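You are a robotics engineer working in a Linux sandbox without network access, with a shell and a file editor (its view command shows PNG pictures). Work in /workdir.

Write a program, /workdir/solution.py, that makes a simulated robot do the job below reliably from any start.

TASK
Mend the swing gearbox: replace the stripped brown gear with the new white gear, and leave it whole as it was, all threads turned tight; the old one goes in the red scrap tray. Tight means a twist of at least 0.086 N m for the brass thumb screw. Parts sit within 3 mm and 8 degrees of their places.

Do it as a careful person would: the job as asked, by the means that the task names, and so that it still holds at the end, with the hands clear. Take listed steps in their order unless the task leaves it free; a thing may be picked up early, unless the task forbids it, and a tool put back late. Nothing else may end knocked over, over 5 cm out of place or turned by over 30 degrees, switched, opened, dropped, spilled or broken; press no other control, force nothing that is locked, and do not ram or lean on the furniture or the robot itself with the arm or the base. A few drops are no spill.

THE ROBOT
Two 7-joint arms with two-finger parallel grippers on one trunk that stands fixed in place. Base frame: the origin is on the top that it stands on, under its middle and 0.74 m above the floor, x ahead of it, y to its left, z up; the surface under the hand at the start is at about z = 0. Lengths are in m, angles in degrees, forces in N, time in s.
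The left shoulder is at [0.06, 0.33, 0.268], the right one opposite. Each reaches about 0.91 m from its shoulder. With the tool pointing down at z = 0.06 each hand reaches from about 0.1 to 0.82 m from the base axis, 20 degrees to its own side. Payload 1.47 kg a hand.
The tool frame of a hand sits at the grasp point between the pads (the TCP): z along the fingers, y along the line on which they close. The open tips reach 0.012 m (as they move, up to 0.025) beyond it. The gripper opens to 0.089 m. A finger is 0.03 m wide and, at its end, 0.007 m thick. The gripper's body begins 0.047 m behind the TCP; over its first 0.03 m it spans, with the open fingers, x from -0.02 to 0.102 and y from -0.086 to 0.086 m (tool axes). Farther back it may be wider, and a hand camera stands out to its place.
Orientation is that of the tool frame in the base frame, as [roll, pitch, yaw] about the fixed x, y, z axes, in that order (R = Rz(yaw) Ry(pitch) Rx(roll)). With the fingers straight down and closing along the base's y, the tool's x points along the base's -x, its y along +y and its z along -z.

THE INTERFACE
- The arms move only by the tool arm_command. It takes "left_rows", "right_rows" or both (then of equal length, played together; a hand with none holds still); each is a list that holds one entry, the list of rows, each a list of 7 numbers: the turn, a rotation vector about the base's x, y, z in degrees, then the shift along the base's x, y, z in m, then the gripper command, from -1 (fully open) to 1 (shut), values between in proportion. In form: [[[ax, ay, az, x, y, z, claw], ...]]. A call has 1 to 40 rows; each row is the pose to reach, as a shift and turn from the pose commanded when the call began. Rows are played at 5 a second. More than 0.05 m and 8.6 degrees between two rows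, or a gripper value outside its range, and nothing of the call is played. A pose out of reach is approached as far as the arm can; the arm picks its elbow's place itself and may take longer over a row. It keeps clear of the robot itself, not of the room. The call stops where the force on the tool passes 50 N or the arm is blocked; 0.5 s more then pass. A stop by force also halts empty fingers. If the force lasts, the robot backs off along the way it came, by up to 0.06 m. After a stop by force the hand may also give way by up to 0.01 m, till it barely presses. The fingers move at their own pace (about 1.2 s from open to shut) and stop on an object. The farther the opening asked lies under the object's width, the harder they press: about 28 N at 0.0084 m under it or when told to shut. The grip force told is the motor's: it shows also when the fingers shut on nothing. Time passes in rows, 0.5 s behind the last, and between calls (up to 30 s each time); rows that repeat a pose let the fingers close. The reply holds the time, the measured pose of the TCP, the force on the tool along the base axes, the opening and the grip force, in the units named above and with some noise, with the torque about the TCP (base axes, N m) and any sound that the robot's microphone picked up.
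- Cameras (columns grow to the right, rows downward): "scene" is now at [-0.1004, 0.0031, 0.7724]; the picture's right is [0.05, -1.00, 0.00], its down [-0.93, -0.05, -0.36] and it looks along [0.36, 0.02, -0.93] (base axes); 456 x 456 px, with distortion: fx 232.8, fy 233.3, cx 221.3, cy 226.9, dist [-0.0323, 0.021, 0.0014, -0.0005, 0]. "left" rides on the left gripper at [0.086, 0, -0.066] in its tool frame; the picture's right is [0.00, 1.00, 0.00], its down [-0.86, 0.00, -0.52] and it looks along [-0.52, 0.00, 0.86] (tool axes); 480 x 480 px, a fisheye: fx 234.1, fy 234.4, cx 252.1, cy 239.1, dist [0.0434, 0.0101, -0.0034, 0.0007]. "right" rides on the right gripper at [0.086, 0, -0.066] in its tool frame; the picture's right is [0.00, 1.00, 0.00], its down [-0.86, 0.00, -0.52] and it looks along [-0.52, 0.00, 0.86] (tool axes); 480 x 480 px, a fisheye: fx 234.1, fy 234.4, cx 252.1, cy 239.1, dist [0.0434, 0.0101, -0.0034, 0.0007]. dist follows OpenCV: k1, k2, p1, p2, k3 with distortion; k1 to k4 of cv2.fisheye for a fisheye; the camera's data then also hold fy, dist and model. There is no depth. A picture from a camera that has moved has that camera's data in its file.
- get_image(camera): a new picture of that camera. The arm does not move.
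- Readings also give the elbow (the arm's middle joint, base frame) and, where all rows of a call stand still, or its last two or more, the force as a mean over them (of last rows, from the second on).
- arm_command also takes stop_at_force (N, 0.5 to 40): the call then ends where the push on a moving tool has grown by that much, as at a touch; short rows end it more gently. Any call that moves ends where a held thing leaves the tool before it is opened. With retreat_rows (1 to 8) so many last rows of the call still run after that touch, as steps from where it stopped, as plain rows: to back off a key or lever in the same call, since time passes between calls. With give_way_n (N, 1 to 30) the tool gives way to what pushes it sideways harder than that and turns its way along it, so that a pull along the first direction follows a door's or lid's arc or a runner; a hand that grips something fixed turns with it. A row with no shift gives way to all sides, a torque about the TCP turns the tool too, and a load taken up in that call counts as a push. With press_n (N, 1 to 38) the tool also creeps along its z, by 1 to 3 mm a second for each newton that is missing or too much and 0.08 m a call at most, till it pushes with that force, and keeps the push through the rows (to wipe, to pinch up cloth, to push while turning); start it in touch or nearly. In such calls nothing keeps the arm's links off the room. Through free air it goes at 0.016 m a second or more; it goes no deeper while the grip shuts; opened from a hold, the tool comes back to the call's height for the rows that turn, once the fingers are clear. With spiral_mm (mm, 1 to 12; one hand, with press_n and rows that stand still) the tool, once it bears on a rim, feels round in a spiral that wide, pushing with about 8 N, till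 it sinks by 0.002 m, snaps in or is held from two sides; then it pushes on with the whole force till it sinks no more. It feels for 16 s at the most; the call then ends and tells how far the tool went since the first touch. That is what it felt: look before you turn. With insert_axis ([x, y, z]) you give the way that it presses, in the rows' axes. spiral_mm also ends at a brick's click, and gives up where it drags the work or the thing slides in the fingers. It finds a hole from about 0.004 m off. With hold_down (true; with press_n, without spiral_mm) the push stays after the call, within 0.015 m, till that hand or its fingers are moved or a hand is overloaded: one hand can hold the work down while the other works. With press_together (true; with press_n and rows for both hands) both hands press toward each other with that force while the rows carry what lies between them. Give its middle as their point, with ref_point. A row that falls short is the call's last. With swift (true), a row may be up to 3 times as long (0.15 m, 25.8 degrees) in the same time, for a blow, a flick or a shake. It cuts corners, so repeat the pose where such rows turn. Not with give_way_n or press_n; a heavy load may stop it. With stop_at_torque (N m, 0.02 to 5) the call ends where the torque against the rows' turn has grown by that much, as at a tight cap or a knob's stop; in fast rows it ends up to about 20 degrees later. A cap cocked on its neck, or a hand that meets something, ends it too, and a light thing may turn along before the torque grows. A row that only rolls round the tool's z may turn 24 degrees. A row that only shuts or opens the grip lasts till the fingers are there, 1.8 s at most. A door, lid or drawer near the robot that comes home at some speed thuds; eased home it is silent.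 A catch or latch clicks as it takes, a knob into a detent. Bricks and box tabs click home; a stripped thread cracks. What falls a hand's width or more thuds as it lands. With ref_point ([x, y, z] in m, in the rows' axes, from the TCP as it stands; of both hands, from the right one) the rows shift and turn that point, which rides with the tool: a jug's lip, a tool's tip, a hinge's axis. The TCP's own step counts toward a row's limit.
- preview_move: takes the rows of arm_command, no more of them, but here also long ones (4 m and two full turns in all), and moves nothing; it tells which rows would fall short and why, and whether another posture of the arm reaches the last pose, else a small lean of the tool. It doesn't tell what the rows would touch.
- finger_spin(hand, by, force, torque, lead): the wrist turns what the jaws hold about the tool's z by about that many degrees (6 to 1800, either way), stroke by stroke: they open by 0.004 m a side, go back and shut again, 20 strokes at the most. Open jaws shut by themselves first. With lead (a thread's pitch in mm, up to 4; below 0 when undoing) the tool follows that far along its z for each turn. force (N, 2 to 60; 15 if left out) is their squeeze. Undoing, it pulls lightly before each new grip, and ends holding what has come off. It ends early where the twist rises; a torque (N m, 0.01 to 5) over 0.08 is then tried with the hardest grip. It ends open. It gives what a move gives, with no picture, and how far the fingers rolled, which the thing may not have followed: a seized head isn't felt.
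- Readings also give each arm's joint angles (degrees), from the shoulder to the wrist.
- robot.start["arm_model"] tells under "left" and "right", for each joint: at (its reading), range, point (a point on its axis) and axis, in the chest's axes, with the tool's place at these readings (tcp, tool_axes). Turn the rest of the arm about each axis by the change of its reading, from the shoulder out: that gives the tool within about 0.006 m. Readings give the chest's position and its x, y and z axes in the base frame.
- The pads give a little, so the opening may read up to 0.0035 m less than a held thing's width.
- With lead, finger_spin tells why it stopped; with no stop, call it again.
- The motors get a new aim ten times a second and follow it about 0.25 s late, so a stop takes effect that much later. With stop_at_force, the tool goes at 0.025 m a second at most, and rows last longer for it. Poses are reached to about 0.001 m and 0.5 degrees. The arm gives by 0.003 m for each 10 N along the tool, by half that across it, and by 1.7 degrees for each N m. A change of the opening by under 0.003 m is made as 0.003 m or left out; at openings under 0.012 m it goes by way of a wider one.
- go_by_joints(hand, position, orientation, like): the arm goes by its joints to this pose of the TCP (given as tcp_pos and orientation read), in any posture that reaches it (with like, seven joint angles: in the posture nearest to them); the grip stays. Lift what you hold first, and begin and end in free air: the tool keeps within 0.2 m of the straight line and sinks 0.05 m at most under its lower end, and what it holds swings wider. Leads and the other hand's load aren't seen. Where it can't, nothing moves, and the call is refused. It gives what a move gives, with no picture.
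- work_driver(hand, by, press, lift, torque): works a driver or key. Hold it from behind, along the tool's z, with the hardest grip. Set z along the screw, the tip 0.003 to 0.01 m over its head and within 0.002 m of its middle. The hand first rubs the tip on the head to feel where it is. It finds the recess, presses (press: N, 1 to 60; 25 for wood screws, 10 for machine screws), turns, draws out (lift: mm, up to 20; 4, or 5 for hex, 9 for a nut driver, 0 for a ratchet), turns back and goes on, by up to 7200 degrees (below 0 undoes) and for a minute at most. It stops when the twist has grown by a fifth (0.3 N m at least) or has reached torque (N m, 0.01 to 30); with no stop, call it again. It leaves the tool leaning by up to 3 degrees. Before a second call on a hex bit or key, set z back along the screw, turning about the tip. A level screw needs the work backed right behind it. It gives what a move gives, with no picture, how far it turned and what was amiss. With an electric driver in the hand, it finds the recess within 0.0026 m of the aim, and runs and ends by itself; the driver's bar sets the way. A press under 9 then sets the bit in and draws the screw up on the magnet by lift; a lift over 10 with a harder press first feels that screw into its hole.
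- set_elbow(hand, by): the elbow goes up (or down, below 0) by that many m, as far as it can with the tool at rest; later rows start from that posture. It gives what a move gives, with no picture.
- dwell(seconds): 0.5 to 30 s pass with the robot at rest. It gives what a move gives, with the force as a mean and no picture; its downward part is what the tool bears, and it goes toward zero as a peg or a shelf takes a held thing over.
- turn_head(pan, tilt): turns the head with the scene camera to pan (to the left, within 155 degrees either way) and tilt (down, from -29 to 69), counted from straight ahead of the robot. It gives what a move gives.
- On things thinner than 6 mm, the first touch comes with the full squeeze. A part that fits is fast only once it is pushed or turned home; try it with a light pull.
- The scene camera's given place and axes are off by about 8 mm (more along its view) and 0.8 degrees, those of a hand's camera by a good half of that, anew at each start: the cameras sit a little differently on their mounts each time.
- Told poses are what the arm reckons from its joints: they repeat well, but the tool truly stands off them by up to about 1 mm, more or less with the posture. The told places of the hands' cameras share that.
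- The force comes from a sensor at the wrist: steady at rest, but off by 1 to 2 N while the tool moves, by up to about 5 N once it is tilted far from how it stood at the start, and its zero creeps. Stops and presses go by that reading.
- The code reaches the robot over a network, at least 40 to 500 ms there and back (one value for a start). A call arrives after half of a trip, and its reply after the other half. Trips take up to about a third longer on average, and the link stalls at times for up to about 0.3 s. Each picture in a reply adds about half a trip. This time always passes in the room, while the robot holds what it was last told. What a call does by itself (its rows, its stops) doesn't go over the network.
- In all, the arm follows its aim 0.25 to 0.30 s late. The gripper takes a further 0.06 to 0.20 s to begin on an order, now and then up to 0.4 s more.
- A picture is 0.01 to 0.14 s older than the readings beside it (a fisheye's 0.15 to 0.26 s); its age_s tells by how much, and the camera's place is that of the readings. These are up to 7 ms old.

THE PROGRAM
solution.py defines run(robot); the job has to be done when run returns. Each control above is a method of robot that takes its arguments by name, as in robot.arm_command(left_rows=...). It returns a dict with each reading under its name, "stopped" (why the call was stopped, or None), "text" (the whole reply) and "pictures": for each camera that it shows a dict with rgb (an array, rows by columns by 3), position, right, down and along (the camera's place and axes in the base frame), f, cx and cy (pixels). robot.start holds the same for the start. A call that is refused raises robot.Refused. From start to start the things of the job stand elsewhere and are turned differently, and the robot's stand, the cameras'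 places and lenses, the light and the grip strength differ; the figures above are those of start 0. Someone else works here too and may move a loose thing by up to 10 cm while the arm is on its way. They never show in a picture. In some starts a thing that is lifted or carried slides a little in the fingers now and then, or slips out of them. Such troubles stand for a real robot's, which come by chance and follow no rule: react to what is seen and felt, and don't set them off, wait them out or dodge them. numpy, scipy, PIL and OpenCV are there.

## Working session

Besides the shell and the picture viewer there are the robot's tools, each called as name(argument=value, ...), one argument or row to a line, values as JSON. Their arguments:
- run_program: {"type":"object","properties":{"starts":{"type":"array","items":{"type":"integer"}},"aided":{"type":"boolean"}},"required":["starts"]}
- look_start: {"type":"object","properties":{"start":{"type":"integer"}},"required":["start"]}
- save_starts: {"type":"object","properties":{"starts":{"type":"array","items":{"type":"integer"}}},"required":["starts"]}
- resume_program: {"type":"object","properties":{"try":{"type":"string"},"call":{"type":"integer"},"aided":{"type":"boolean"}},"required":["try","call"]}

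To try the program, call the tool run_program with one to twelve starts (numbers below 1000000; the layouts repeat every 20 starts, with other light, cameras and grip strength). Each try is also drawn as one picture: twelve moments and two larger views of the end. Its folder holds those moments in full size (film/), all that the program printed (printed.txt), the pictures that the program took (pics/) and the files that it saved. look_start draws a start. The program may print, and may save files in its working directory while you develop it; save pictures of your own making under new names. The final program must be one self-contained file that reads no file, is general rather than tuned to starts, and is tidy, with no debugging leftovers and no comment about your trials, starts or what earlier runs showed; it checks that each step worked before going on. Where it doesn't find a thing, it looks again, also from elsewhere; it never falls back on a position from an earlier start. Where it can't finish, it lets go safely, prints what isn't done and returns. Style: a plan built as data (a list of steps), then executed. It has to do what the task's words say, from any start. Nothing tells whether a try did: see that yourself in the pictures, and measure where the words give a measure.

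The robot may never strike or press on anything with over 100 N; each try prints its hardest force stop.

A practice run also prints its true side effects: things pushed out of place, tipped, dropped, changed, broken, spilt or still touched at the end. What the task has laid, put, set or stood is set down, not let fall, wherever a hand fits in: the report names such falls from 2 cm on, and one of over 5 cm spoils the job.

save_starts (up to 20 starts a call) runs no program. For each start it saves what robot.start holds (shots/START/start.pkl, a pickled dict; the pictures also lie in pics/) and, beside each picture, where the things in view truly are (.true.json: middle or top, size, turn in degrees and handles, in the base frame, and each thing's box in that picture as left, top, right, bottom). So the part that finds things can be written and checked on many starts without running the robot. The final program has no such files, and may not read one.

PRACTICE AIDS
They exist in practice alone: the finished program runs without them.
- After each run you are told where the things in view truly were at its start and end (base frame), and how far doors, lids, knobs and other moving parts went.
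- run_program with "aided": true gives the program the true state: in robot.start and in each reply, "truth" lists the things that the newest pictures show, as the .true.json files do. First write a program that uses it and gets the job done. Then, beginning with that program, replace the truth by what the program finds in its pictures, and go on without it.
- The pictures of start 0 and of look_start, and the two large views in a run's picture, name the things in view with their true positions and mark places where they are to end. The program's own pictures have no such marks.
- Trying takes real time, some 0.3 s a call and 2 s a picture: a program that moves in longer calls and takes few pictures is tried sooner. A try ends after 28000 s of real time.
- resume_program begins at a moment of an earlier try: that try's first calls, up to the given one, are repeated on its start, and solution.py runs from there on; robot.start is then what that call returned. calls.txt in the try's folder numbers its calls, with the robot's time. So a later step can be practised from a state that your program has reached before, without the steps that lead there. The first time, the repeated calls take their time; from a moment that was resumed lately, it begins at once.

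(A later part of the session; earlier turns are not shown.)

```bash
cd /workdir && sed -n 1380,1869p solution.py
```

```text
            hand = hand_at(facing(stance, yaw), SCREW.holds[0].width)
            return reached is not None and abs(reached[3] - yaw) < 1 and self.bench.room(hand, but=[screw]) > 0.002
        high = stance[3] + 5 * sum(1 for _ in takewhile(is_open, stance[3] + np.arange(5, 111, 5)))
        low = stance[3] - 5 * sum(1 for _ in takewhile(is_open, np.arange(stance[3] - 5, high - 155, -5)))
        if high - low < 30:
            raise Trouble(f"there is no room to turn the {screw.name}")
        return low, high


# ---------------------------------------------------------------------------- the work

TRIES = 8
LOOKING = 0.05  # an opening at which the fingers hide little
TIGHT = 0.15    # N m, well over the 0.086 that is asked for
SEATED = 0.003  # how far above its seat the camera may show a part that is home
SURVEY = [HOME + (0, y, 0, 0, 0) for y in (0, 0.2, 0.4)]
SURVEY_FURTHER = [np.array([0.34, y, 0.29, yaw, 0]) for y, yaw in ((0.1, 0), (-0.12, -5), (-0.4, -60))]
CLOSE_LOOKS = ((-135, 0.02), (-90, 0), (-90, 0.06), (-45, 0.02), (-10, 0), (-10, 0.05))  # yaw, and how far ahead


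class Mender:
    """The skills that the plan is made of. Each one checks its outcome, and tries again or raises Trouble."""

    def __init__(self, robot):
        self.arm, self.bench = Arm(robot), Bench()
        self.planner = Planner(self.bench, self.arm)
        self.grip = None

    def carry_out(self, skill, *arguments):
        """Does one step. After a mishap the hand backs off, looks afresh for the part at issue and tries again."""
        for tried in range(TRIES):
            try:
                if tried:
                    self.back_off(*arguments[:1])
                return skill(self, *arguments)
            except Mishap as mishap:
                print(f"Mishap: {mishap}.")
        raise Trouble(f"it went wrong {TRIES} times")

    def back_off(self, part=None):
        self.move(raised(self.arm.aim, 0.02), 0.005)
        self.arm.lift_elbow()
        if part and self.grip is None:
            part.doubted = True
            self.seek(part)

    # -- moving and looking

    def move(self, stance, step=0.03):
        stopped = self.arm.go(stance, step)
        self.check_load()
        if stopped:
            raise Mishap("the arm fell short")

    def check_load(self):
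        """If the load is gone, opens the fingers, which may have shut on the shaft in its stead."""
        grip = self.grip
        if grip and self.arm.width < grip.hold.width - 0.003:
            self.let_go_of("loose")
            self.arm.set_fingers(grip.hold.opening)
            raise Mishap(f"the {grip.part.name} slipped out of the fingers")

    def let_go_of(self, nest):
        part = self.grip.part
        part.pose, part.nest, self.grip = self.arm.pose @ self.grip.held, nest, None

    def travel(self, stance, opening=None):
        """Goes to a stance over everything that is in the way."""
        arm = self.arm
        opening = arm.opening if opening is None else opening
        corners = [stance]
        if np.linalg.norm((stance - arm.aim)[:2]) > 0.01 or np.linalg.norm((stance - arm.aim)[3:]) > 10:
            corners = self.planner.way(arm.aim, stance, max(opening, arm.width), self.grip)
        if corners is None:
            raise Mishap("there is no clear way")
        for corner in corners:
            if corner is not corners[0] or corner is stance:
                arm.opening = opening
            fingers_to_move = corner is stance and not self.grip and abs(arm.width - opening) > 0.003
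            plumb = np.all(np.abs(corner - arm.aim) < (0.001, 0.001, np.inf, 1, 1))
            if fingers_to_move or not np.allclose(corner, arm.aim):
                self.move(corner, 0.008 if plumb and self.grip else 0.025)
            if corner is not stance:
                arm.lift_elbow()

    def spot(self, thing, view):
        """Looks for a thing in a view and notes where it is. A screw may have been moved along with its block."""
        seen = self.bench.find(thing, view)
        if seen is None and thing.nest == "block" and self.spot(self.bench.block, view):
            seen = self.bench.find(thing, view)
        if seen is not None:
            self.bench.note(thing, seen)
        return seen is not None

    def views_from(self, stances, opening):
        """Goes to each of these stances that can be reached, and gives the view from there."""
        for stance in stances:
            way = self.planner.way(self.arm.aim, stance, opening, self.grip)
            if way and self.arm.can_follow(way):
                self.travel(stance, opening)
                yield self.arm.look()

    def seek(self, thing):
        opening = 0 if self.grip else LOOKING
        for view in self.views_from(self.planner.lookouts(thing, opening, self.grip), opening):
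            if self.spot(thing, view) and (self.grip or thing.is_plain or self.examine(thing, view)):
                return
        raise Trouble(f"the {thing.name} is nowhere to be seen")

    def examine(self, part, first_view):
        """Measures a part that doesn't plainly stand on the mat. False if it turns out not to be there."""
        views = [*islice(self.views_from(self.planner.side_views(part, LOOKING), LOOKING), 3), first_view][:3]
        seen = self.bench.find_fallen(part, views) if len(views) > 1 else None
        if seen is None:
            part.missed_at += (part.pose,)
        else:
            self.bench.note(part, seen)
            part.doubted = False
        return seen is not None

    def locate(self, part):
        """Looks for a part from here, and from elsewhere if need be. Tells whether the one look was enough."""
        if not self.spot(part, self.arm.look()):
            print(f"The {part.name} isn't where it was. Looking for it.")
            part.missed_at += (part.pose,)
        elif part.is_plain:
            return True
        self.seek(part)
        return False

    def survey(self):
        """Finds the gearbox, measures it and the camera's seat from all sides, then finds the loose things."""
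        arm, bench = self.arm, self.bench
        arm.make_ready()
        views = []
        for stances in (SURVEY, SURVEY_FURTHER):
            for stance in stances:
                self.move(stance)
                views.append(arm.look())
            if bench.find_gearbox(views) and self.measure(views):
                break
        else:
            raise Trouble("the gearbox is nowhere to be seen")
        for thing in (bench.block, bench.tray, bench.new_gear):
            sightings = [seen for seen in (bench.find(thing, view) for view in views) if seen is not None]
            if sightings:
                bench.note(thing, max(sightings, key=lambda seen: seen.merit))
            else:
                self.seek(thing)
        bench.map_out(views)

    def measure(self, views):
        """Adds close views of the gearbox, and tells whether its model fits them."""
        arm, bench = self.arm, self.bench
        bench.map_out(views)
        near = []
        for yaw, ahead in CLOSE_LOOKS:
            stance = within_reach(np.r_[carried(shift(*bench.gearbox[:2, 3]) @ turn(z=yaw), [ahead, 0, 0.15]), yaw, 0])
            if stance is not None and self.planner.is_free(stance, WIDEST):
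                self.travel(stance, WIDEST)
                near.append(arm.look())
        error, support = bench.measure_gearbox(near) if len(near) > 2 and bench.find_gearbox(near) else (None, 0)
        if support < 0.55:
            self.travel(HOME)
            return False
        arm.camera_error = error
        views += near
        for view in views:
            view.correct(error)
        return True

    # -- taking and putting

    def bring(self, part, goal):
        """Brings a part to its seat, the block, the tray or a bare spot of the mat, by other stops if need be."""
        for _ in range(TRIES):
            if self.bench.is_at(part, goal):
                return
            if goal == "seat" and part.kind is SCREW and self.grip is None:
                self.square_cover()
            stop = self.take(part, goal) if self.grip is None else goal
            if not self.put(stop) and not self.set_aside(but=stop):
                raise Trouble(f"there is nowhere to set the {part.name} down")
            self.locate(part)
        if not self.bench.is_at(part, goal):
            raise Trouble(f"the {part.name} didn't get there in {TRIES} tries")

    def take(self, part, goal):
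        """Picks a part up. Tells where it can be taken with that grip."""
        grip, stop = self.planner.choose_grip(part, goal)
        for _ in range(4):
            self.travel(raised(grip.stance, HOVER), grip.hold.opening)
            expected = part.pose
            in_sight = self.locate(part)
            grip, stop = self.planner.choose_grip(part, goal)
            if in_sight and apart(expected, part.pose) < 0.008:
                break
        else:
            raise Mishap(f"the {part.name} doesn't show from close by")
        part.missed_at, part.doubted = (), False
        part.firm = part.firm and apart(part.pose, self.bench.seat_of(part)) < 0.005
        self.reach_for(grip)
        if part.firm and part.kind is SCREW:
            self.unscrew(grip)
        else:
            self.close_on(grip, rough=stop == "clear")
            grip.memorise(self.arm.look())
        self.grip, part.nest, part.blocked, self.arm.sounds = grip, "hand", (), ""
        if part.firm:
            self.pull_off(part)
        elif 5 < lean(part.pose) < 45:
            self.move(self.arm.aim + np.r_[0.012 * part.pose[:3, 2], 0, 0], 0.003)
        return stop

    def reach_for(self, grip):
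        """Brings the open fingers down on both sides of a part."""
        self.travel(raised(grip.stance, HOVER), grip.hold.opening)
        if not self.arm.lower(grip.stance, 0.0026, 4):
            self.arm.settle(grip.stance)
        elif self.arm.aim[2] - grip.stance[2] > 0.0025:
            grip.part.blocked += (grip.stance,) * (grip.part.nest == "fallen")
            raise Mishap("the fingers came down on something")

    def close_on(self, grip, rough=False):
        self.arm.set_fingers(0)
        if rough and 0.006 < self.arm.width < grip.hold.width:
            grip.hold = replace(grip.hold, width=self.arm.width)
        self.check_hold(grip)
        grip.close_at(self.arm.pose)

    def check_hold(self, grip):
        if not -0.0025 < self.arm.width - grip.hold.width < 0.002:
            self.arm.set_fingers(max(grip.hold.opening, self.arm.width + 0.006))
            raise Mishap(f"the fingers didn't close on the {grip.part.name}")

    def pull_off(self, part):
        start = self.arm.aim
        self.arm.play(between(start, raised(start, 0.018), 0.001))
        self.check_load()
        if self.arm.pose[2, 3] - start[2] < 0.012:
            self.arm.play([start])
            self.arm.set_fingers(self.grip.hold.opening)
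            self.let_go_of("seat")
            raise Mishap(f"the {part.name} didn't come off")
        part.firm = False

    def put(self, goal):
        """Sets the load down at a goal and lifts the hand off it. False if it didn't go in and is still held."""
        arm, bench, grip = self.arm, self.bench, self.grip
        part, holder = grip.part, {"block": bench.block, "tray": bench.tray}.get(goal)
        for _ in range(3):
            if holder:
                self.seek(holder)
            place = self.planner.choose_place(grip, goal)
            if place is None:
                return False
            self.travel(place.hover)
            view = arm.look()
            grip.update(view)
            if holder and not bench.follow(holder, view, (part.kind.shape, view.tool @ grip.held)):
                print(f"The {holder.name} isn't where it was. Looking for it.")
                continue
            place = self.planner.choose_place(grip, goal)
            if place is None:
                return False
            if self.sink(place):
                self.let_go_of(goal if goal in ("seat", "block") else "loose")
                arm.set_fingers(grip.hold.opening)
                self.move(raised(arm.aim, HOVER), 0.01)
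                return True
            print(f"The {part.name} didn't go down into its place. Trying again.")
            if not holder and goal != "seat":
                bench.avoid(tool(place.stance))
            self.move(raised(arm.aim, max(place.hover[2] - arm.aim[2], 0.005)), 0.004)
        return False

    def set_aside(self, but=None):
        """Sets the load down where it can be gripped afresh."""
        goals = (self.grip.part.kind.stand, "mat", "side", "upturned", "clear")
        return any(self.put(goal) for goal in goals if goal != but or goal == "mat")

    def sink(self, place):
        """Lowers the load till it bears; if that is too early, feels for the way in. Tells whether it is down."""
        arm, depth = self.arm, place.stance[2]
        self.travel(raised(place.stance, place.entry + 0.006))
        if place.entry:
            arm.settle(arm.aim)
        bears = arm.lower(raised(place.stance, -0.008))
        self.check_load()
        slack = 0.0025 if place.entry else 0.008
        if bears and place.entry and arm.aim[2] - depth > 0.0018:
            if arm.press(6, spiral_mm=3, insert_axis=[0, 0, -1]):
                slack = 0.005
            self.check_load()
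            bears = arm.lower(raised(arm.aim, depth - 0.008 - arm.aim[2]))
            self.check_load()
        return bears and arm.aim[2] - depth < slack

    # -- the cover, the screws and the knob

    def square_cover(self):
        """Turns the cover on the shaft till its holes lie over the threads, unless a screw keeps it there."""
        arm, bench, cover = self.arm, self.bench, self.bench.cover
        if any(screw.nest == "seat" for screw in bench.screws):
            return
        for _ in range(4):
            grip = grip_on(cover, COVER.holds[0], self.planner.usual_yaw)
            self.travel(raised(grip.stance, HOVER), grip.hold.opening)
            if not self.spot(cover, arm.look()) or cover.nest != "seat":
                raise Trouble("the cover isn't on the gearbox")
            off = wrapped(heading(cover.pose) - heading(bench.gearbox))
            if abs(off) < 0.8:
                return
            self.reach_for(grip)
            self.close_on(grip)
            arm.play(between(arm.aim, facing(arm.aim, arm.aim[3] - off), 1, 2))
            arm.set_fingers(grip.hold.opening)
        self.move(raised(arm.aim, HOVER), 0.01)

    def regrip(self, grip, yaw):
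        """Opens the fingers, turns the hand round a screw to this yaw and grips it afresh."""
        arm = self.arm
        stance = grip_on(grip.part, grip.hold, yaw).stance
        way = [arm.aim, *between(arm.aim, stance, 0.003, 22), stance, stance]
        arm.play(way, [grip.hold.opening] * (len(way) - 1) + [0])
        self.check_hold(grip)
        grip.close_at(arm.pose)

    def turn_screw(self, screw, yaw, pace=22, **options):
        """Turns the gripped screw till the hand faces this yaw, following its thread. Tells whether that was stopped.

        On the way in it leans on the screw a little. A push from the side shows that the hand is off the screw's axis.
        """
        arm, start = self.arm, self.arm.aim
        first = raised(start, -0.001 * (yaw < start[3]))
        last = raised(facing(first, yaw), PITCH * (yaw - start[3]) / 360)
        stopped = arm.play(between(first, last, 1, pace), **options)
        if not stopped:
            arm.give_way()
        height = self.height_of(screw) + PITCH * (arm.aim[3] - start[3]) / 360
        screw.pose = self.bench.seat_of(screw) @ shift(z=np.clip(height, 0, screw.rise))
        return stopped

    def height_of(self, part):
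        return part.pose[2, 3] - self.bench.seat_of(part)[2, 3]

    def unscrew(self, grip):
        """Turns a screw out till a light pull lifts it. Each pull is made with a fresh grip, so that it doesn't jam."""
        screw = grip.part
        low, high = self.planner.stroke(grip.stance, screw)
        for _ in range(int(360 * (THREAD_TURNS + 4) / (high - low))):
            self.regrip(grip, low)
            if self.height_of(screw) > screw.rise - 0.2 * PITCH:
                grip.memorise(self.arm.look())
                screw.firm = self.arm.is_held_down()
                if not screw.firm:
                    return
            self.turn_screw(screw, high)
        self.arm.set_fingers(grip.hold.opening)
        raise Mishap(f"the {screw.name} didn't come off its thread")

    def start_thread(self, screw):
        """Turns a screw in by a turn or so, till it withstands a light pull."""
        self.bring(screw, "seat")
        grip = grip_on(screw, SCREW.holds[0], self.planner.usual_yaw)
        low, high = self.planner.stroke(grip.stance, screw)
        self.reach_for(grip)
        self.regrip(grip, high)
        for _ in range(3):
            for _ in range(int(np.ceil(400 / (high - low)))):
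                self.turn_screw(screw, low)
                self.regrip(grip, high)
            screw.firm = self.arm.is_held_down()
            if screw.firm:
                break
            self.arm.lower(raised(self.arm.aim, -0.008))
            screw.pose = self.bench.seat_of(screw) @ shift(z=screw.rise)
        self.arm.set_fingers(grip.hold.opening)
        self.move(raised(self.arm.aim, HOVER), 0.01)
        if not screw.firm:
            raise Trouble(f"the {screw.name} doesn't catch its thread")

    def tighten(self, screw):
        """Turns a screw down till it bears on the cover, then twists it tight and looks that it is down."""
        arm = self.arm
        for _ in range(3):
            grip = grip_on(screw, SCREW.holds[0], self.planner.usual_yaw)
            low, high = self.planner.stroke(grip.stance, screw)
            self.reach_for(grip)
            while self.height_of(screw) > 1.2 * PITCH:
                self.regrip(grip, high)
                if self.turn_screw(screw, low):
                    break
            for _ in range(int(3 * 360 / (high - low))):
                self.regrip(grip, high)
                if self.turn_screw(screw, low, 10, stop_at_torque=0.08):
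                    break
            tight = False
            for _ in range(4):
                arm.set_fingers(grip.hold.opening)
                self.move(grip_on(screw, grip.hold, high - 20).stance)
                tight = arm.twist(TIGHT)
                if tight:
                    break
            arm.set_fingers(grip.hold.opening)
            self.move(raised(arm.aim, HOVER), 0.01)
            self.travel(raised(grip.stance, HOVER))
            if self.spot(screw, arm.look()) and tight and self.height_of(screw) < SEATED:
                return
        raise Trouble(f"the {screw.name} doesn't get tight")

    def press_home(self, knob):
        """Presses the knob down with the shut fingertips till it snaps on."""
        arm = self.arm
        self.bring(knob, "seat")
        top = np.r_[carried(self.bench.seat_of(knob), [0, 0, KNOB.height + tip_reach(0)]), self.planner.usual_yaw, 0]
        self.travel(raised(top, 0.02), 0)
        for force in (25, 38, 38):
            arm.settle(raised(top, 0.008))
            arm.lower(raised(top, -0.004), 0.001)
            arm.press(force, 12)
            self.move(raised(top, 0.02), 0.005)
            knob.firm = "snap" in arm.sounds
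            if knob.firm:
                return
        raise Trouble("the knob doesn't snap on")

    def inspect(self):
        """Looks that the gearbox is whole and that the old gear lies in the tray."""
        bench = self.bench
        for part in (bench.knob, *bench.screws, bench.cover):
            self.locate(part)
            if part.nest != "seat" or self.height_of(part) > SEATED:
                raise Trouble(f"the {part.name} isn't in its place")
        self.seek(bench.tray)
        self.seek(bench.old_gear)
        if not bench.is_at(bench.old_gear, "tray"):
            self.bring(bench.old_gear, "tray")

    def stand_clear(self):
        """Sets down what is still held and lifts the hand away."""
        arm = self.arm
        with suppress(Trouble, arm.robot.Refused):
            if self.grip:
                self.set_aside()
        if arm.opening == 0 and arm.width > 0.003:
            arm.lower(raised(arm.aim, -arm.aim[2]), 0.004)
            arm.set_fingers(arm.width + 0.01)
        arm.go(raised(arm.aim, max(HOME[2] - arm.aim[2], 0)), 0.015)


# ---------------------------------------------------------------------------- the plan

def make_plan(bench):
    """The job as a list of steps: what is to be done, the skill that does it, and what that is given."""
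    near, far = bench.screws
    return [
        ("find the gearbox, the screw block, the tray and the white gear", Mender.survey),
        ("pull the knob off", Mender.bring, bench.knob, "mat"),
        ("take the near screw out", Mender.bring, near, "block"),
        ("take the far screw out", Mender.bring, far, "block"),
        ("lift the cover off", Mender.bring, bench.cover, "mat"),
        ("put the brown gear in the scrap tray", Mender.bring, bench.old_gear, "tray"),
        ("fit the white gear", Mender.bring, bench.new_gear, "seat"),
        ("put the cover on", Mender.bring, bench.cover, "seat"),
        ("put the far screw in", Mender.bring, far, "seat"),
        ("start the far screw's thread", Mender.start_thread, far),
        ("put the near screw in", Mender.bring, near, "seat"),
        ("start the near screw's thread", Mender.start_thread, near),
        ("tighten the near screw", Mender.tighten, near),
        ("tighten the far screw", Mender.tighten, far),
        ("put the knob on", Mender.bring, bench.knob, "seat"),
        ("press the knob home", Mender.press_home, bench.knob),
        ("check the work", Mender.inspect),
    ]


def run(robot):
    mender = Mender(robot)
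    plan = make_plan(mender.bench)
    for index, (task, skill, *arguments) in enumerate(plan):
        try:
            mender.carry_out(skill, *arguments)
        except (Trouble, robot.Refused) as trouble:
            print(f"Stopped: {trouble}.")
            print("Not done: " + "; ".join(step[0] for step in plan[index:]) + ".")
            break
        print(f"Done: {task}.")
    with suppress(robot.Refused):
        mender.stand_clear()
```

run_program(
  starts=[62,63,64,65,66,67,68,69,70,71,72,73],
  aided=false,
)

```text
start 62: the program ran to its end; ended at 890 s after 482 calls; force stops 0; side effects: none; picture: runs/032_start62/film.png
truly, at the start (base frame, m): white gear middle [0.186, -0.126, 0.013], turned -101.0 degrees; cream gearbox cover middle [0.323, -0.133, 0.081], turned -90.0 degrees; brass thumb screw middle [0.283, -0.12, 0.081], turned -90.0 degrees; brass thumb screw middle [0.363, -0.12, 0.081], turned -90.0 degrees; black swing knob middle [0.323, -0.12, 0.105], turned -90.0 degrees; red scrap tray top [0.303, 0.135, 0.004], turned -90.0 degrees; screw block middle [0.368, -0.355, 0.009], turned -90.0 degrees; red scrap tray middle [0.303, 0.135, 0.012], turned -90.0 degrees; leaflet middle [0.573, -0.05, 0.133], turned -81.0 degrees
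truly, at the end (base frame, m): white gear middle [0.323, -0.12, 0.069], turned -100.0 degrees; cream gearbox cover middle [0.323, -0.133, 0.081], turned -90.0 degrees; brass thumb screw middle [0.283, -0.12, 0.081], turned 39.0 degrees; brass thumb screw middle [0.363, -0.12, 0.081], turned 28.0 degrees; black swing knob middle [0.323, -0.12, 0.105], turned -90.0 degrees; stripped brown gear middle [0.303, 0.138, 0.017], turned -90.0 degrees; red scrap tray top [0.303, 0.135, 0.004], turned -90.0 degrees; red scrap tray middle [0.303, 0.135, 0.012], turned -90.0 degrees; black dimmer knob middle [0.353, 0.295, 0.008], turned -90.0 degrees; cream fan regulator middle [0.273, 0.325, 0.02], turned -90.0 degrees; white socket module middle [0.273, 0.41, 0.015], turned -90.0 degrees; leaflet middle [0.573, -0.05, 0.133], turned -81.0 degrees; fan switchboard middle [0.333, 0.6, 0.023], turned -90.0 degrees; grey dimmer module middle [0.353, 0.42, 0.02], turned -90.0 degrees; blue regulator knob middle [0.353, 0.355, 0.008], turned -55.0 degrees
Done: find the gearbox, the screw block, the tray and the white gear.
Done: pull the knob off.
Done: take the near screw out.
Done: take the far screw out.
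Done: lift the cover off.
Done: put the brown gear in the scrap tray.
Done: fit the white gear.
Done: put the cover on.
Done: put the far screw in.
Done: start the far screw's thread.
Done: put the near screw in.
Done: start the near screw's thread.
Done: tighten the near screw.
Done: tighten the far screw.
Done: put the knob on.
Done: press the knob home.
Done: check the work.

start 63: the program ran to its end; ended at 1098 s after 523 calls; force stops 0; side effects: none; picture: runs/032_start63/film.png
truly, at the start (base frame, m): white gear middle [0.431, -0.069, 0.013], turned -171.0 degrees; cream gearbox cover middle [0.323, -0.133, 0.081], turned -90.0 degrees; brass thumb screw middle [0.283, -0.12, 0.081], turned -90.0 degrees; brass thumb screw middle [0.363, -0.12, 0.081], turned -90.0 degrees; black swing knob middle [0.323, -0.12, 0.105], turned -90.0 degrees; red scrap tray top [0.303, 0.135, 0.004], turned -90.0 degrees; screw block middle [0.368, -0.355, 0.009], turned -90.0 degrees; red scrap tray middle [0.303, 0.135, 0.012], turned -90.0 degrees; leaflet middle [0.602, -0.111, 0.133], turned -98.0 degrees; black dimmer knob middle [0.353, 0.295, 0.008], turned -90.0 degrees; cream fan regulator middle [0.273, 0.325, 0.02], turned -90.0 degrees
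truly, at the end (base frame, m): white gear middle [0.323, -0.12, 0.069], turned 137.0 degrees; cream gearbox cover middle [0.322, -0.133, 0.081], turned -91.0 degrees; brass thumb screw middle [0.283, -0.12, 0.081], turned 24.0 degrees; brass thumb screw middle [0.363, -0.12, 0.081], turned 36.0 degrees; black swing knob middle [0.323, -0.12, 0.105], turned -91.0 degrees; stripped brown gear middle [0.304, 0.135, 0.017], turned -90.0 degrees; red scrap tray top [0.303, 0.135, 0.004], turned -90.0 degrees; red scrap tray middle [0.303, 0.135, 0.012], turned -90.0 degrees; black dimmer knob middle [0.353, 0.295, 0.008], turned -90.0 degrees; white socket module middle [0.273, 0.41, 0.015], turned -90.0 degrees; cream fan regulator middle [0.273, 0.325, 0.02], turned -90.0 degrees; fan switchboard middle [0.333, 0.6, 0.023], turned -90.0 degrees; grey dimmer module middle [0.353, 0.42, 0.02], turned -90.0 degrees; blue regulator knob middle [0.353, 0.355, 0.008], turned -55.0 degrees; leaflet middle [0.602, -0.111, 0.133], turned -98.0 degrees
Done: find the gearbox, the screw block, the tray and the white gear.
Done: pull the knob off.
Done: take the near screw out.
Done: take the far screw out.
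Done: lift the cover off.
Done: put the brown gear in the scrap tray.
Mishap: the fingers didn't close on the white gear.
Done: fit the white gear.
Done: put the cover on.
Done: put the far screw in.
Done: start the far screw's thread.
Done: put the near screw in.
Done: start the near screw's thread.
Done: tighten the near screw.
Done: tighten the far screw.
Done: put the knob on.
Done: press the knob home.
Done: check the work.

start 64: the program ran to its end; ended at 1142 s after 634 calls; force stops 0; side effects: none; picture: runs/032_start64/film.png
truly, at the start (base frame, m): white gear middle [0.251, -0.268, 0.013], turned -141.0 degrees; cream gearbox cover middle [0.323, -0.183, 0.081], turned -90.0 degrees; brass thumb screw middle [0.283, -0.17, 0.081], turned -90.0 degrees; brass thumb screw middle [0.363, -0.17, 0.081], turned -90.0 degrees; black swing knob middle [0.323, -0.17, 0.105], turned -90.0 degrees; red scrap tray top [0.303, 0.085, 0.004], turned -90.0 degrees; screw block middle [0.368, -0.405, 0.009], turned -90.0 degrees; red scrap tray middle [0.303, 0.085, 0.012], turned -90.0 degrees; leaflet middle [0.564, -0.167, 0.133], turned -83.0 degrees; black dimmer knob middle [0.353, 0.245, 0.008], turned -90.0 degrees
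truly, at the end (base frame, m): white gear middle [0.323, -0.17, 0.069], turned -140.0 degrees; cream gearbox cover middle [0.323, -0.183, 0.081], turned -90.0 degrees; brass thumb screw middle [0.283, -0.17, 0.081], turned 37.0 degrees; brass thumb screw middle [0.363, -0.17, 0.081], turned 114.0 degrees; black swing knob middle [0.323, -0.17, 0.105], turned -89.0 degrees; stripped brown gear middle [0.303, 0.088, 0.017], turned -90.0 degrees; red scrap tray top [0.303, 0.085, 0.004], turned -90.0 degrees; red scrap tray middle [0.303, 0.085, 0.012], turned -90.0 degrees; black dimmer knob middle [0.353, 0.245, 0.008], turned -90.0 degrees; cream fan regulator middle [0.273, 0.275, 0.02], turned -90.0 degrees; fan switchboard middle [0.333, 0.55, 0.023], turned -90.0 degrees; white socket module middle [0.273, 0.36, 0.015], turned -90.0 degrees; leaflet middle [0.564, -0.167, 0.133], turned -83.0 degrees; blue regulator knob middle [0.353, 0.305, 0.008], turned -55.0 degrees; grey dimmer module middle [0.353, 0.37, 0.02], turned -90.0 degrees
Done: find the gearbox, the screw block, the tray and the white gear.
Done: pull the knob off.
Done: take the near screw out.
Mishap: the far screw slipped out of the fingers.
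Done: take the far screw out.
Done: lift the cover off.
Done: put the brown gear in the scrap tray.
Done: fit the white gear.
Mishap: the fingers didn't close on the cover.
Done: put the cover on.
Done: put the far screw in.
Done: start the far screw's thread.
Done: put the near screw in.
Done: start the near screw's thread.
Done: tighten the near screw.
Done: tighten the far screw.
Done: put the knob on.
Done: press the knob home.
Done: check the work.

start 65: the program ran to its end; ended at 1355 s after 674 calls; force stops 0; side effects: none; picture: runs/032_start65/film.png
truly, at the start (base frame, m): white gear middle [0.145, -0.019, 0.013], turned 167.0 degrees; cream gearbox cover middle [0.323, -0.033, 0.081], turned -90.0 degrees; brass thumb screw middle [0.283, -0.02, 0.081], turned -90.0 degrees; brass thumb screw middle [0.363, -0.02, 0.081], turned -90.0 degrees; black swing knob middle [0.323, -0.02, 0.105], turned -90.0 degrees; red scrap tray top [0.303, 0.235, 0.004], turned -90.0 degrees; red scrap tray middle [0.303, 0.235, 0.012], turned -90.0 degrees; screw block middle [0.368, -0.255, 0.009], turned -90.0 degrees; leaflet middle [0.588, 0.051, 0.133], turned -88.0 degrees; black dimmer knob middle [0.353, 0.395, 0.008], turned -90.0 degrees; cream fan regulator middle [0.273, 0.425, 0.02], turned -90.0 degrees; blue regulator knob middle [0.353, 0.455, 0.008], turned -55.0 degrees; grey dimmer module middle [0.353, 0.52, 0.02], turned -90.0 degrees; white socket module middle [0.273, 0.51, 0.015], turned -90.0 degrees
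truly, at the end (base frame, m): white gear middle [0.323, -0.02, 0.069], turned 168.0 degrees; cream gearbox cover middle [0.323, -0.033, 0.081], turned -90.0 degrees; brass thumb screw middle [0.283, -0.02, 0.081], turned 45.0 degrees; brass thumb screw middle [0.363, -0.02, 0.081], turned 24.0 degrees; black swing knob middle [0.323, -0.02, 0.105], turned -89.0 degrees; stripped brown gear middle [0.303, 0.234, 0.017], turned -90.0 degrees; red scrap tray top [0.303, 0.235, 0.004], turned -90.0 degrees; red scrap tray middle [0.303, 0.235, 0.012], turned -90.0 degrees; white socket module middle [0.273, 0.51, 0.015], turned -90.0 degrees; black dimmer knob middle [0.353, 0.395, 0.008], turned -90.0 degrees; cream fan regulator middle [0.273, 0.425, 0.02], turned -90.0 degrees; grey dimmer module middle [0.353, 0.52, 0.02], turned -90.0 degrees; leaflet middle [0.588, 0.051, 0.133], turned -88.0 degrees; blue regulator knob middle [0.353, 0.455, 0.008], turned -55.0 degrees; fan switchboard middle [0.333, 0.7, 0.023], turned -90.0 degrees
Done: find the gearbox, the screw block, the tray and the white gear.
Done: pull the knob off.
Mishap: the near screw slipped out of the fingers.
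Done: take the near screw out.
Done: take the far screw out.
Done: lift the cover off.
Done: put the brown gear in the scrap tray.
Done: fit the white gear.
Done: put the cover on.
Done: put the far screw in.
Done: start the far screw's thread.
Done: put the near screw in.
Done: start the near screw's thread.
Done: tighten the near screw.
Done: tighten the far screw.
Done: put the knob on.
Done: press the knob home.
Done: check the work.

start 66: the program ran to its end; ended at 1168 s after 588 calls; force stops 0; side effects: none; picture: runs/032_start66/film.png
truly, at the start (base frame, m): white gear middle [0.373, -0.099, 0.013], turned -129.0 degrees; cream gearbox cover middle [0.273, -0.083, 0.081], turned -90.0 degrees; brass thumb screw middle [0.233, -0.07, 0.081], turned -90.0 degrees; brass thumb screw middle [0.313, -0.07, 0.081], turned -90.0 degrees; black swing knob middle [0.273, -0.07, 0.105], turned -90.0 degrees; red scrap tray top [0.253, 0.185, 0.004], turned -90.0 degrees; screw block middle [0.318, -0.305, 0.009], turned -90.0 degrees; leaflet middle [0.512, 0.051, 0.133], turned -91.0 degrees; red scrap tray middle [0.253, 0.185, 0.012], turned -90.0 degrees
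truly, at the end (base frame, m): white gear middle [0.273, -0.07, 0.069], turned 156.0 degrees; cream gearbox cover middle [0.273, -0.083, 0.081], turned -90.0 degrees; brass thumb screw middle [0.233, -0.07, 0.081], turned 174.0 degrees; brass thumb screw middle [0.313, -0.07, 0.081], turned 21.0 degrees; black swing knob middle [0.273, -0.07, 0.105], turned -112.0 degrees; stripped brown gear middle [0.253, 0.187, 0.017], turned -90.0 degrees; red scrap tray top [0.253, 0.185, 0.004], turned -90.0 degrees; red scrap tray middle [0.253, 0.185, 0.012], turned -90.0 degrees; leaflet middle [0.512, 0.051, 0.133], turned -91.0 degrees; white socket module middle [0.223, 0.46, 0.015], turned -90.0 degrees; black dimmer knob middle [0.303, 0.345, 0.008], turned -90.0 degrees; grey dimmer module middle [0.303, 0.47, 0.02], turned -90.0 degrees; cream fan regulator middle [0.223, 0.375, 0.02], turned -90.0 degrees; blue regulator knob middle [0.303, 0.405, 0.008], turned -55.0 degrees; fan switchboard middle [0.283, 0.65, 0.023], turned -90.0 degrees
Done: find the gearbox, the screw block, the tray and the white gear.
Mishap: the knob slipped out of the fingers.
Done: pull the knob off.
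Done: take the near screw out.
Done: take the far screw out.
Done: lift the cover off.
Done: put the brown gear in the scrap tray.
Done: fit the white gear.
Done: put the cover on.
Done: put the far screw in.
Done: start the far screw's thread.
Done: put the near screw in.
Done: start the near screw's thread.
Done: tighten the near screw.
Done: tighten the far screw.
Mishap: the knob slipped out of the fingers.
Done: put the knob on.
Done: press the knob home.
Done: check the work.

start 67: the program ran to its end; ended at 983 s after 494 calls; force stops 0; side effects: none; picture: runs/032_start67/film.png
truly, at the start (base frame, m): white gear middle [0.331, -0.145, 0.013], turned 81.0 degrees; cream gearbox cover middle [0.273, -0.083, 0.081], turned -90.0 degrees; brass thumb screw middle [0.233, -0.07, 0.081], turned -90.0 degrees; brass thumb screw middle [0.313, -0.07, 0.081], turned -90.0 degrees; black swing knob middle [0.273, -0.07, 0.105], turned -90.0 degrees; red scrap tray top [0.253, 0.185, 0.004], turned -90.0 degrees; leaflet middle [0.538, 0.045, 0.133], turned -101.0 degrees; screw block middle [0.318, -0.305, 0.009], turned -90.0 degrees; red scrap tray middle [0.253, 0.185, 0.012], turned -90.0 degrees; black dimmer knob middle [0.303, 0.345, 0.008], turned -90.0 degrees; cream fan regulator middle [0.223, 0.375, 0.02], turned -90.0 degrees; blue regulator knob middle [0.303, 0.405, 0.008], turned -55.0 degrees
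truly, at the end (base frame, m): white gear middle [0.273, -0.07, 0.069], turned 82.0 degrees; cream gearbox cover middle [0.273, -0.083, 0.081], turned -89.0 degrees; brass thumb screw middle [0.233, -0.07, 0.081], turned 30.0 degrees; brass thumb screw middle [0.313, -0.07, 0.081], turned 17.0 degrees; black swing knob middle [0.273, -0.07, 0.105], turned -163.0 degrees; stripped brown gear middle [0.254, 0.185, 0.017], turned -90.0 degrees; red scrap tray top [0.253, 0.185, 0.004], turned -90.0 degrees; red scrap tray middle [0.253, 0.185, 0.012], turned -90.0 degrees; white socket module middle [0.223, 0.46, 0.015], turned -90.0 degrees; black dimmer knob middle [0.303, 0.345, 0.008], turned -90.0 degrees; grey dimmer module middle [0.303, 0.47, 0.02], turned -90.0 degrees; leaflet middle [0.538, 0.045, 0.133], turned -101.0 degrees; cream fan regulator middle [0.223, 0.375, 0.02], turned -90.0 degrees; blue regulator knob middle [0.303, 0.405, 0.008], turned -55.0 degrees; fan switchboard middle [0.283, 0.65, 0.023], turned -90.0 degrees
Done: find the gearbox, the screw block, the tray and the white gear.
Done: pull the knob off.
Done: take the near screw out.
Done: take the far screw out.
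Done: lift the cover off.
Done: put the brown gear in the scrap tray.
Done: fit the white gear.
Done: put the cover on.
Done: put the far screw in.
Done: start the far screw's thread.
Done: put the near screw in.
Done: start the near screw's thread.
Done: tighten the near screw.
Done: tighten the far screw.
Done: put the knob on.
Done: press the knob home.
Done: check the work.

start 68: the program ran to its end; ended at 1147 s after 596 calls; force stops 0; side effects: none; picture: runs/032_start68/film.png
truly, at the start (base frame, m): white gear middle [0.115, -0.043, 0.013], turned -120.0 degrees; cream gearbox cover middle [0.273, -0.083, 0.081], turned -90.0 degrees; brass thumb screw middle [0.233, -0.07, 0.081], turned -90.0 degrees; brass thumb screw middle [0.313, -0.07, 0.081], turned -90.0 degrees; black swing knob middle [0.273, -0.07, 0.105], turned -90.0 degrees; red scrap tray top [0.253, 0.185, 0.004], turned -90.0 degrees; leaflet middle [0.513, -0.092, 0.133], turned -90.0 degrees; screw block middle [0.318, -0.305, 0.009], turned -90.0 degrees; red scrap tray middle [0.253, 0.185, 0.012], turned -90.0 degrees; black dimmer knob middle [0.303, 0.345, 0.008], turned -90.0 degrees
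truly, at the end (base frame, m): white gear middle [0.273, -0.07, 0.069], turned -121.0 degrees; cream gearbox cover middle [0.273, -0.083, 0.081], turned -90.0 degrees; brass thumb screw middle [0.233, -0.07, 0.081], turned 105.0 degrees; brass thumb screw middle [0.313, -0.07, 0.081], turned 15.0 degrees; black swing knob middle [0.273, -0.07, 0.105], turned 88.0 degrees; stripped brown gear middle [0.253, 0.185, 0.017], turned -90.0 degrees; red scrap tray top [0.253, 0.185, 0.004], turned -90.0 degrees; red scrap tray middle [0.253, 0.185, 0.012], turned -90.0 degrees; white socket module middle [0.223, 0.46, 0.015], turned -90.0 degrees; black dimmer knob middle [0.303, 0.345, 0.008], turned -90.0 degrees; grey dimmer module middle [0.303, 0.47, 0.02], turned -90.0 degrees; cream fan regulator middle [0.223, 0.375, 0.02], turned -90.0 degrees; blue regulator knob middle [0.303, 0.405, 0.008], turned -55.0 degrees; fan switchboard middle [0.283, 0.65, 0.023], turned -90.0 degrees; leaflet middle [0.513, -0.092, 0.133], turned -90.0 degrees
Done: find the gearbox, the screw block, the tray and the white gear.
Mishap: the knob slipped out of the fingers.
Done: pull the knob off.
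Done: take the near screw out.
Done: take the far screw out.
Done: lift the cover off.
Done: put the brown gear in the scrap tray.
Done: fit the white gear.
Done: put the cover on.
Done: put the far screw in.
Done: start the far screw's thread.
Done: put the near screw in.
Done: start the near screw's thread.
Done: tighten the near screw.
Done: tighten the far screw.
Done: put the knob on.
Done: press the knob home.
Done: check the work.

start 69: the program ran to its end; ended at 976 s after 488 calls; force stops 0; side effects: none; picture: runs/032_start69/film.png
truly, at the start (base frame, m): white gear middle [0.187, -0.226, 0.013], turned 35.0 degrees; cream gearbox cover middle [0.323, -0.133, 0.081], turned -90.0 degrees; brass thumb screw middle [0.283, -0.12, 0.081], turned -90.0 degrees; brass thumb screw middle [0.363, -0.12, 0.081], turned -90.0 degrees; black swing knob middle [0.323, -0.12, 0.105], turned -90.0 degrees; red scrap tray top [0.303, 0.135, 0.004], turned -90.0 degrees; red scrap tray middle [0.303, 0.135, 0.012], turned -90.0 degrees; screw block middle [0.368, -0.355, 0.009], turned -90.0 degrees; leaflet middle [0.616, -0.207, 0.133], turned -88.0 degrees; black dimmer knob middle [0.353, 0.295, 0.008], turned -90.0 degrees; cream fan regulator middle [0.273, 0.325, 0.02], turned -90.0 degrees; blue regulator knob middle [0.353, 0.355, 0.008], turned -55.0 degrees
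truly, at the end (base frame, m): white gear middle [0.323, -0.12, 0.069], turned -41.0 degrees; cream gearbox cover middle [0.323, -0.133, 0.081], turned -90.0 degrees; brass thumb screw middle [0.283, -0.12, 0.081], turned 24.0 degrees; brass thumb screw middle [0.363, -0.12, 0.081], turned 28.0 degrees; black swing knob middle [0.323, -0.12, 0.105], turned -89.0 degrees; stripped brown gear middle [0.304, 0.134, 0.017], turned -90.0 degrees; red scrap tray top [0.303, 0.135, 0.004], turned -90.0 degrees; red scrap tray middle [0.303, 0.135, 0.012], turned -90.0 degrees; black dimmer knob middle [0.353, 0.295, 0.008], turned -90.0 degrees; white socket module middle [0.273, 0.41, 0.015], turned -90.0 degrees; cream fan regulator middle [0.273, 0.325, 0.02], turned -90.0 degrees; fan switchboard middle [0.333, 0.6, 0.023], turned -90.0 degrees; grey dimmer module middle [0.353, 0.42, 0.02], turned -90.0 degrees; blue regulator knob middle [0.353, 0.355, 0.008], turned -55.0 degrees
Done: find the gearbox, the screw block, the tray and the white gear.
Done: pull the knob off.
Done: take the near screw out.
Done: take the far screw out.
Done: lift the cover off.
Done: put the brown gear in the scrap tray.
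Done: fit the white gear.
Done: put the cover on.
Done: put the far screw in.
Done: start the far screw's thread.
Done: put the near screw in.
Done: start the near screw's thread.
Done: tighten the near screw.
Done: tighten the far screw.
Done: put the knob on.
Done: press the knob home.
Done: check the work.

start 70: the program ran to its end; ended at 732 s after 420 calls; force stops 0; side effects: none; picture: runs/032_start70/film.png
truly, at the start (base frame, m): white gear middle [0.463, 0.012, 0.013], turned 28.0 degrees; cream gearbox cover middle [0.323, -0.133, 0.081], turned -90.0 degrees; brass thumb screw middle [0.283, -0.12, 0.081], turned -90.0 degrees; brass thumb screw middle [0.363, -0.12, 0.081], turned -90.0 degrees; black swing knob middle [0.323, -0.12, 0.105], turned -90.0 degrees; red scrap tray top [0.303, 0.135, 0.004], turned -90.0 degrees; leaflet middle [0.57, -0.232, 0.133], turned -90.0 degrees; screw block middle [0.368, -0.355, 0.009], turned -90.0 degrees; red scrap tray middle [0.303, 0.135, 0.012], turned -90.0 degrees; black dimmer knob middle [0.353, 0.295, 0.008], turned -90.0 degrees
truly, at the end (base frame, m): black crank gear middle [0.323, -0.145, 0.055], turned -90.0 degrees; white gear middle [0.236, -0.118, 0.013], turned 79.0 degrees; cream gearbox cover middle [0.17, 0.026, 0.009], turned -90.0 degrees; brass thumb screw middle [0.367, -0.334, 0.024], turned -102.0 degrees; brass thumb screw middle [0.367, -0.377, 0.024], turned -97.0 degrees; black swing knob middle [0.218, -0.069, 0.01], turned -90.0 degrees; stripped brown gear middle [0.302, 0.135, 0.017], turned -90.0 degrees; red scrap tray top [0.303, 0.135, 0.004], turned -90.0 degrees; white socket module middle [0.273, 0.41, 0.015], turned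 -90.0 degrees; fan switchboard middle [0.333, 0.6, 0.023], turned -90.0 degrees; grey dimmer module middle [0.353, 0.42, 0.02], turned -90.0 degrees; red scrap tray middle [0.303, 0.135, 0.012], turned -90.0 degrees; screw block middle [0.368, -0.356, 0.009], turned -90.0 degrees; cream fan regulator middle [0.273, 0.325, 0.02], turned -90.0 degrees; leaflet middle [0.57, -0.232, 0.133], turned -90.0 degrees; blue regulator knob middle [0.353, 0.355, 0.008], turned -55.0 degrees
Done: find the gearbox, the screw block, the tray and the white gear.
Done: pull the knob off.
Done: take the near screw out.
Done: take the far screw out.
Done: lift the cover off.
Done: put the brown gear in the scrap tray.
The white gear didn't go down into its place. Trying again.
The white gear didn't go down into its place. Trying again.
The white gear didn't go down into its place. Trying again.
The white gear didn't go down into its place. Trying again.
The white gear didn't go down into its place. Trying again.
The white gear didn't go down into its place. Trying again.
The white gear didn't go down into its place. Trying again.
The white gear didn't go down into its place. Trying again.
The white gear didn't go down into its place. Trying again.
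The white gear didn't go down into its place. Trying again.
The white gear didn't go down into its place. Trying again.
The white gear didn't go down into its place. Trying again.
Stopped: there is nowhere to set the white gear down.
Not done: fit the white gear; put the cover on; put the far screw in; start the far screw's thread; put the near screw in; start the near screw's thread; tighten the near screw; tighten the far screw; put the knob on; press the knob home; check the work.
The white gear didn't go down into its place. Trying again.
The white gear didn't go down into its place. Trying again.
The white gear didn't go down into its place. Trying again.
The white gear didn't go down into its place. Trying again.
The white gear didn't go down into its place. Trying again.
The white gear didn't go down into its place. Trying again.
The white gear didn't go down into its place. Trying again.
The white gear didn't go down into its place. Trying again.

start 71: the program ran to its end; ended at 1060 s after 518 calls; force stops 0; side effects: none; picture: runs/032_start71/film.png
truly, at the start (base frame, m): white gear middle [0.265, 0.053, 0.013], turned 31.0 degrees; cream gearbox cover middle [0.323, -0.033, 0.081], turned -90.0 degrees; brass thumb screw middle [0.283, -0.02, 0.081], turned -90.0 degrees; brass thumb screw middle [0.363, -0.02, 0.081], turned -90.0 degrees; black swing knob middle [0.323, -0.02, 0.105], turned -90.0 degrees; red scrap tray top [0.303, 0.235, 0.004], turned -90.0 degrees; leaflet middle [0.601, -0.108, 0.133], turned -86.0 degrees; screw block middle [0.368, -0.255, 0.009], turned -90.0 degrees; red scrap tray middle [0.303, 0.235, 0.012], turned -90.0 degrees; black dimmer knob middle [0.353, 0.395, 0.008], turned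 -90.0 degrees; cream fan regulator middle [0.273, 0.425, 0.02], turned -90.0 degrees; blue regulator knob middle [0.353, 0.455, 0.008], turned -55.0 degrees; grey dimmer module middle [0.353, 0.52, 0.02], turned -90.0 degrees; white socket module middle [0.273, 0.51, 0.015], turned -90.0 degrees
truly, at the end (base frame, m): white gear middle [0.323, -0.02, 0.069], turned -51.0 degrees; cream gearbox cover middle [0.323, -0.033, 0.081], turned -90.0 degrees; brass thumb screw middle [0.283, -0.02, 0.081], turned 111.0 degrees; brass thumb screw middle [0.363, -0.02, 0.081], turned 14.0 degrees; black swing knob middle [0.323, -0.02, 0.105], turned -99.0 degrees; stripped brown gear middle [0.303, 0.235, 0.017], turned -90.0 degrees; red scrap tray top [0.303, 0.235, 0.004], turned -90.0 degrees; red scrap tray middle [0.303, 0.235, 0.012], turned -90.0 degrees; white socket module middle [0.273, 0.51, 0.015], turned -90.0 degrees; black dimmer knob middle [0.353, 0.395, 0.008], turned -90.0 degrees; cream fan regulator middle [0.273, 0.425, 0.02], turned -90.0 degrees; grey dimmer module middle [0.353, 0.52, 0.02], turned -90.0 degrees; blue regulator knob middle [0.353, 0.455, 0.008], turned -55.0 degrees; fan switchboard middle [0.333, 0.7, 0.023], turned -90.0 degrees
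Done: find the gearbox, the screw block, the tray and the white gear.
Done: pull the knob off.
Done: take the near screw out.
Done: take the far screw out.
Done: lift the cover off.
Done: put the brown gear in the scrap tray.
Done: fit the white gear.
Mishap: the cover doesn't show from close by.
Done: put the cover on.
Done: put the far screw in.
Done: start the far screw's thread.
Done: put the near screw in.
Done: start the near screw's thread.
Done: tighten the near screw.
Done: tighten the far screw.
Done: put the knob on.
Done: press the knob home.
Done: check the work.

start 72: the program ran to its end; ended at 880 s after 471 calls; force stops 0; side effects: none; picture: runs/032_start72/film.png
truly, at the start (base frame, m): white gear middle [0.316, -0.167, 0.013], turned 156.0 degrees; cream gearbox cover middle [0.323, -0.033, 0.081], turned -90.0 degrees; brass thumb screw middle [0.283, -0.02, 0.081], turned -90.0 degrees; brass thumb screw middle [0.363, -0.02, 0.081], turned -90.0 degrees; black swing knob middle [0.323, -0.02, 0.105], turned -90.0 degrees; red scrap tray top [0.226, -0.017, 0.004], turned 100.0 degrees; screw block middle [0.368, -0.255, 0.009], turned -90.0 degrees; leaflet middle [0.587, -0.015, 0.133], turned -103.0 degrees; red scrap tray middle [0.226, -0.017, 0.012], turned 100.0 degrees; black dimmer knob middle [0.353, 0.395, 0.008], turned -90.0 degrees
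truly, at the end (base frame, m): white gear middle [0.323, -0.02, 0.069], turned 156.0 degrees; cream gearbox cover middle [0.323, -0.033, 0.081], turned -90.0 degrees; brass thumb screw middle [0.283, -0.02, 0.081], turned 36.0 degrees; brass thumb screw middle [0.363, -0.02, 0.081], turned 5.0 degrees; black swing knob middle [0.323, -0.02, 0.105], turned -90.0 degrees; stripped brown gear middle [0.223, -0.004, 0.017], turned -60.0 degrees; red scrap tray top [0.226, -0.017, 0.004], turned 100.0 degrees; red scrap tray middle [0.226, -0.017, 0.012], turned 100.0 degrees; white socket module middle [0.273, 0.51, 0.015], turned -90.0 degrees; cream fan regulator middle [0.273, 0.425, 0.02], turned -90.0 degrees; grey dimmer module middle [0.353, 0.52, 0.02], turned -90.0 degrees; screw block middle [0.368, -0.255, 0.009], turned -91.0 degrees; blue regulator knob middle [0.353, 0.455, 0.008], turned -55.0 degrees; black dimmer knob middle [0.353, 0.395, 0.008], turned -90.0 degrees; fan switchboard middle [0.333, 0.7, 0.023], turned -90.0 degrees; leaflet middle [0.587, -0.015, 0.133], turned -103.0 degrees
Done: find the gearbox, the screw block, the tray and the white gear.
Done: pull the knob off.
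Done: take the near screw out.
Done: take the far screw out.
Done: lift the cover off.
Done: put the brown gear in the scrap tray.
Done: fit the white gear.
Done: put the cover on.
Done: put the far screw in.
Done: start the far screw's thread.
Done: put the near screw in.
Done: start the near screw's thread.
Done: tighten the near screw.
Done: tighten the far screw.
Done: put the knob on.
Done: press the knob home.
Done: check the work.

start 73: the program ran to its end; ended at 890 s after 468 calls; force stops 0; side effects: none; picture: runs/032_start73/film.png
truly, at the start (base frame, m): white gear middle [0.117, -0.207, 0.013], turned -165.0 degrees; cream gearbox cover middle [0.323, -0.033, 0.081], turned -90.0 degrees; brass thumb screw middle [0.283, -0.02, 0.081], turned -90.0 degrees; brass thumb screw middle [0.363, -0.02, 0.081], turned -90.0 degrees; black swing knob middle [0.323, -0.02, 0.105], turned -90.0 degrees; red scrap tray top [0.303, 0.235, 0.004], turned -90.0 degrees; red scrap tray middle [0.303, 0.235, 0.012], turned -90.0 degrees; screw block middle [0.368, -0.255, 0.009], turned -90.0 degrees; black dimmer knob middle [0.353, 0.395, 0.008], turned -90.0 degrees; leaflet middle [0.611, 0.023, 0.133], turned -92.0 degrees; cream fan regulator middle [0.273, 0.425, 0.02], turned -90.0 degrees; blue regulator knob middle [0.353, 0.455, 0.008], turned -55.0 degrees
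truly, at the end (base frame, m): white gear middle [0.323, -0.02, 0.069], turned 101.0 degrees; cream gearbox cover middle [0.323, -0.033, 0.081], turned -89.0 degrees; brass thumb screw middle [0.283, -0.02, 0.081], turned 43.0 degrees; brass thumb screw middle [0.363, -0.02, 0.081], turned 19.0 degrees; black swing knob middle [0.323, -0.02, 0.105], turned -88.0 degrees; stripped brown gear middle [0.303, 0.234, 0.017], turned -90.0 degrees; red scrap tray top [0.303, 0.235, 0.004], turned -90.0 degrees; red scrap tray middle [0.303, 0.235, 0.012], turned -90.0 degrees; white socket module middle [0.273, 0.51, 0.015], turned -90.0 degrees; black dimmer knob middle [0.353, 0.395, 0.008], turned -90.0 degrees; cream fan regulator middle [0.273, 0.425, 0.02], turned -90.0 degrees; grey dimmer module middle [0.353, 0.52, 0.02], turned -90.0 degrees; blue regulator knob middle [0.353, 0.455, 0.008], turned -55.0 degrees; leaflet middle [0.611, 0.023, 0.133], turned -92.0 degrees; fan switchboard middle [0.333, 0.7, 0.023], turned -90.0 degrees
Done: find the gearbox, the screw block, the tray and the white gear.
Done: pull the knob off.
Done: take the near screw out.
Done: take the far screw out.
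Done: lift the cover off.
Done: put the brown gear in the scrap tray.
Done: fit the white gear.
Done: put the cover on.
Done: put the far screw in.
Done: start the far screw's thread.
Done: put the near screw in.
Done: start the near screw's thread.
Done: tighten the near screw.
Done: tighten the far screw.
Done: put the knob on.
Done: press the knob home.
Done: check the work.
```

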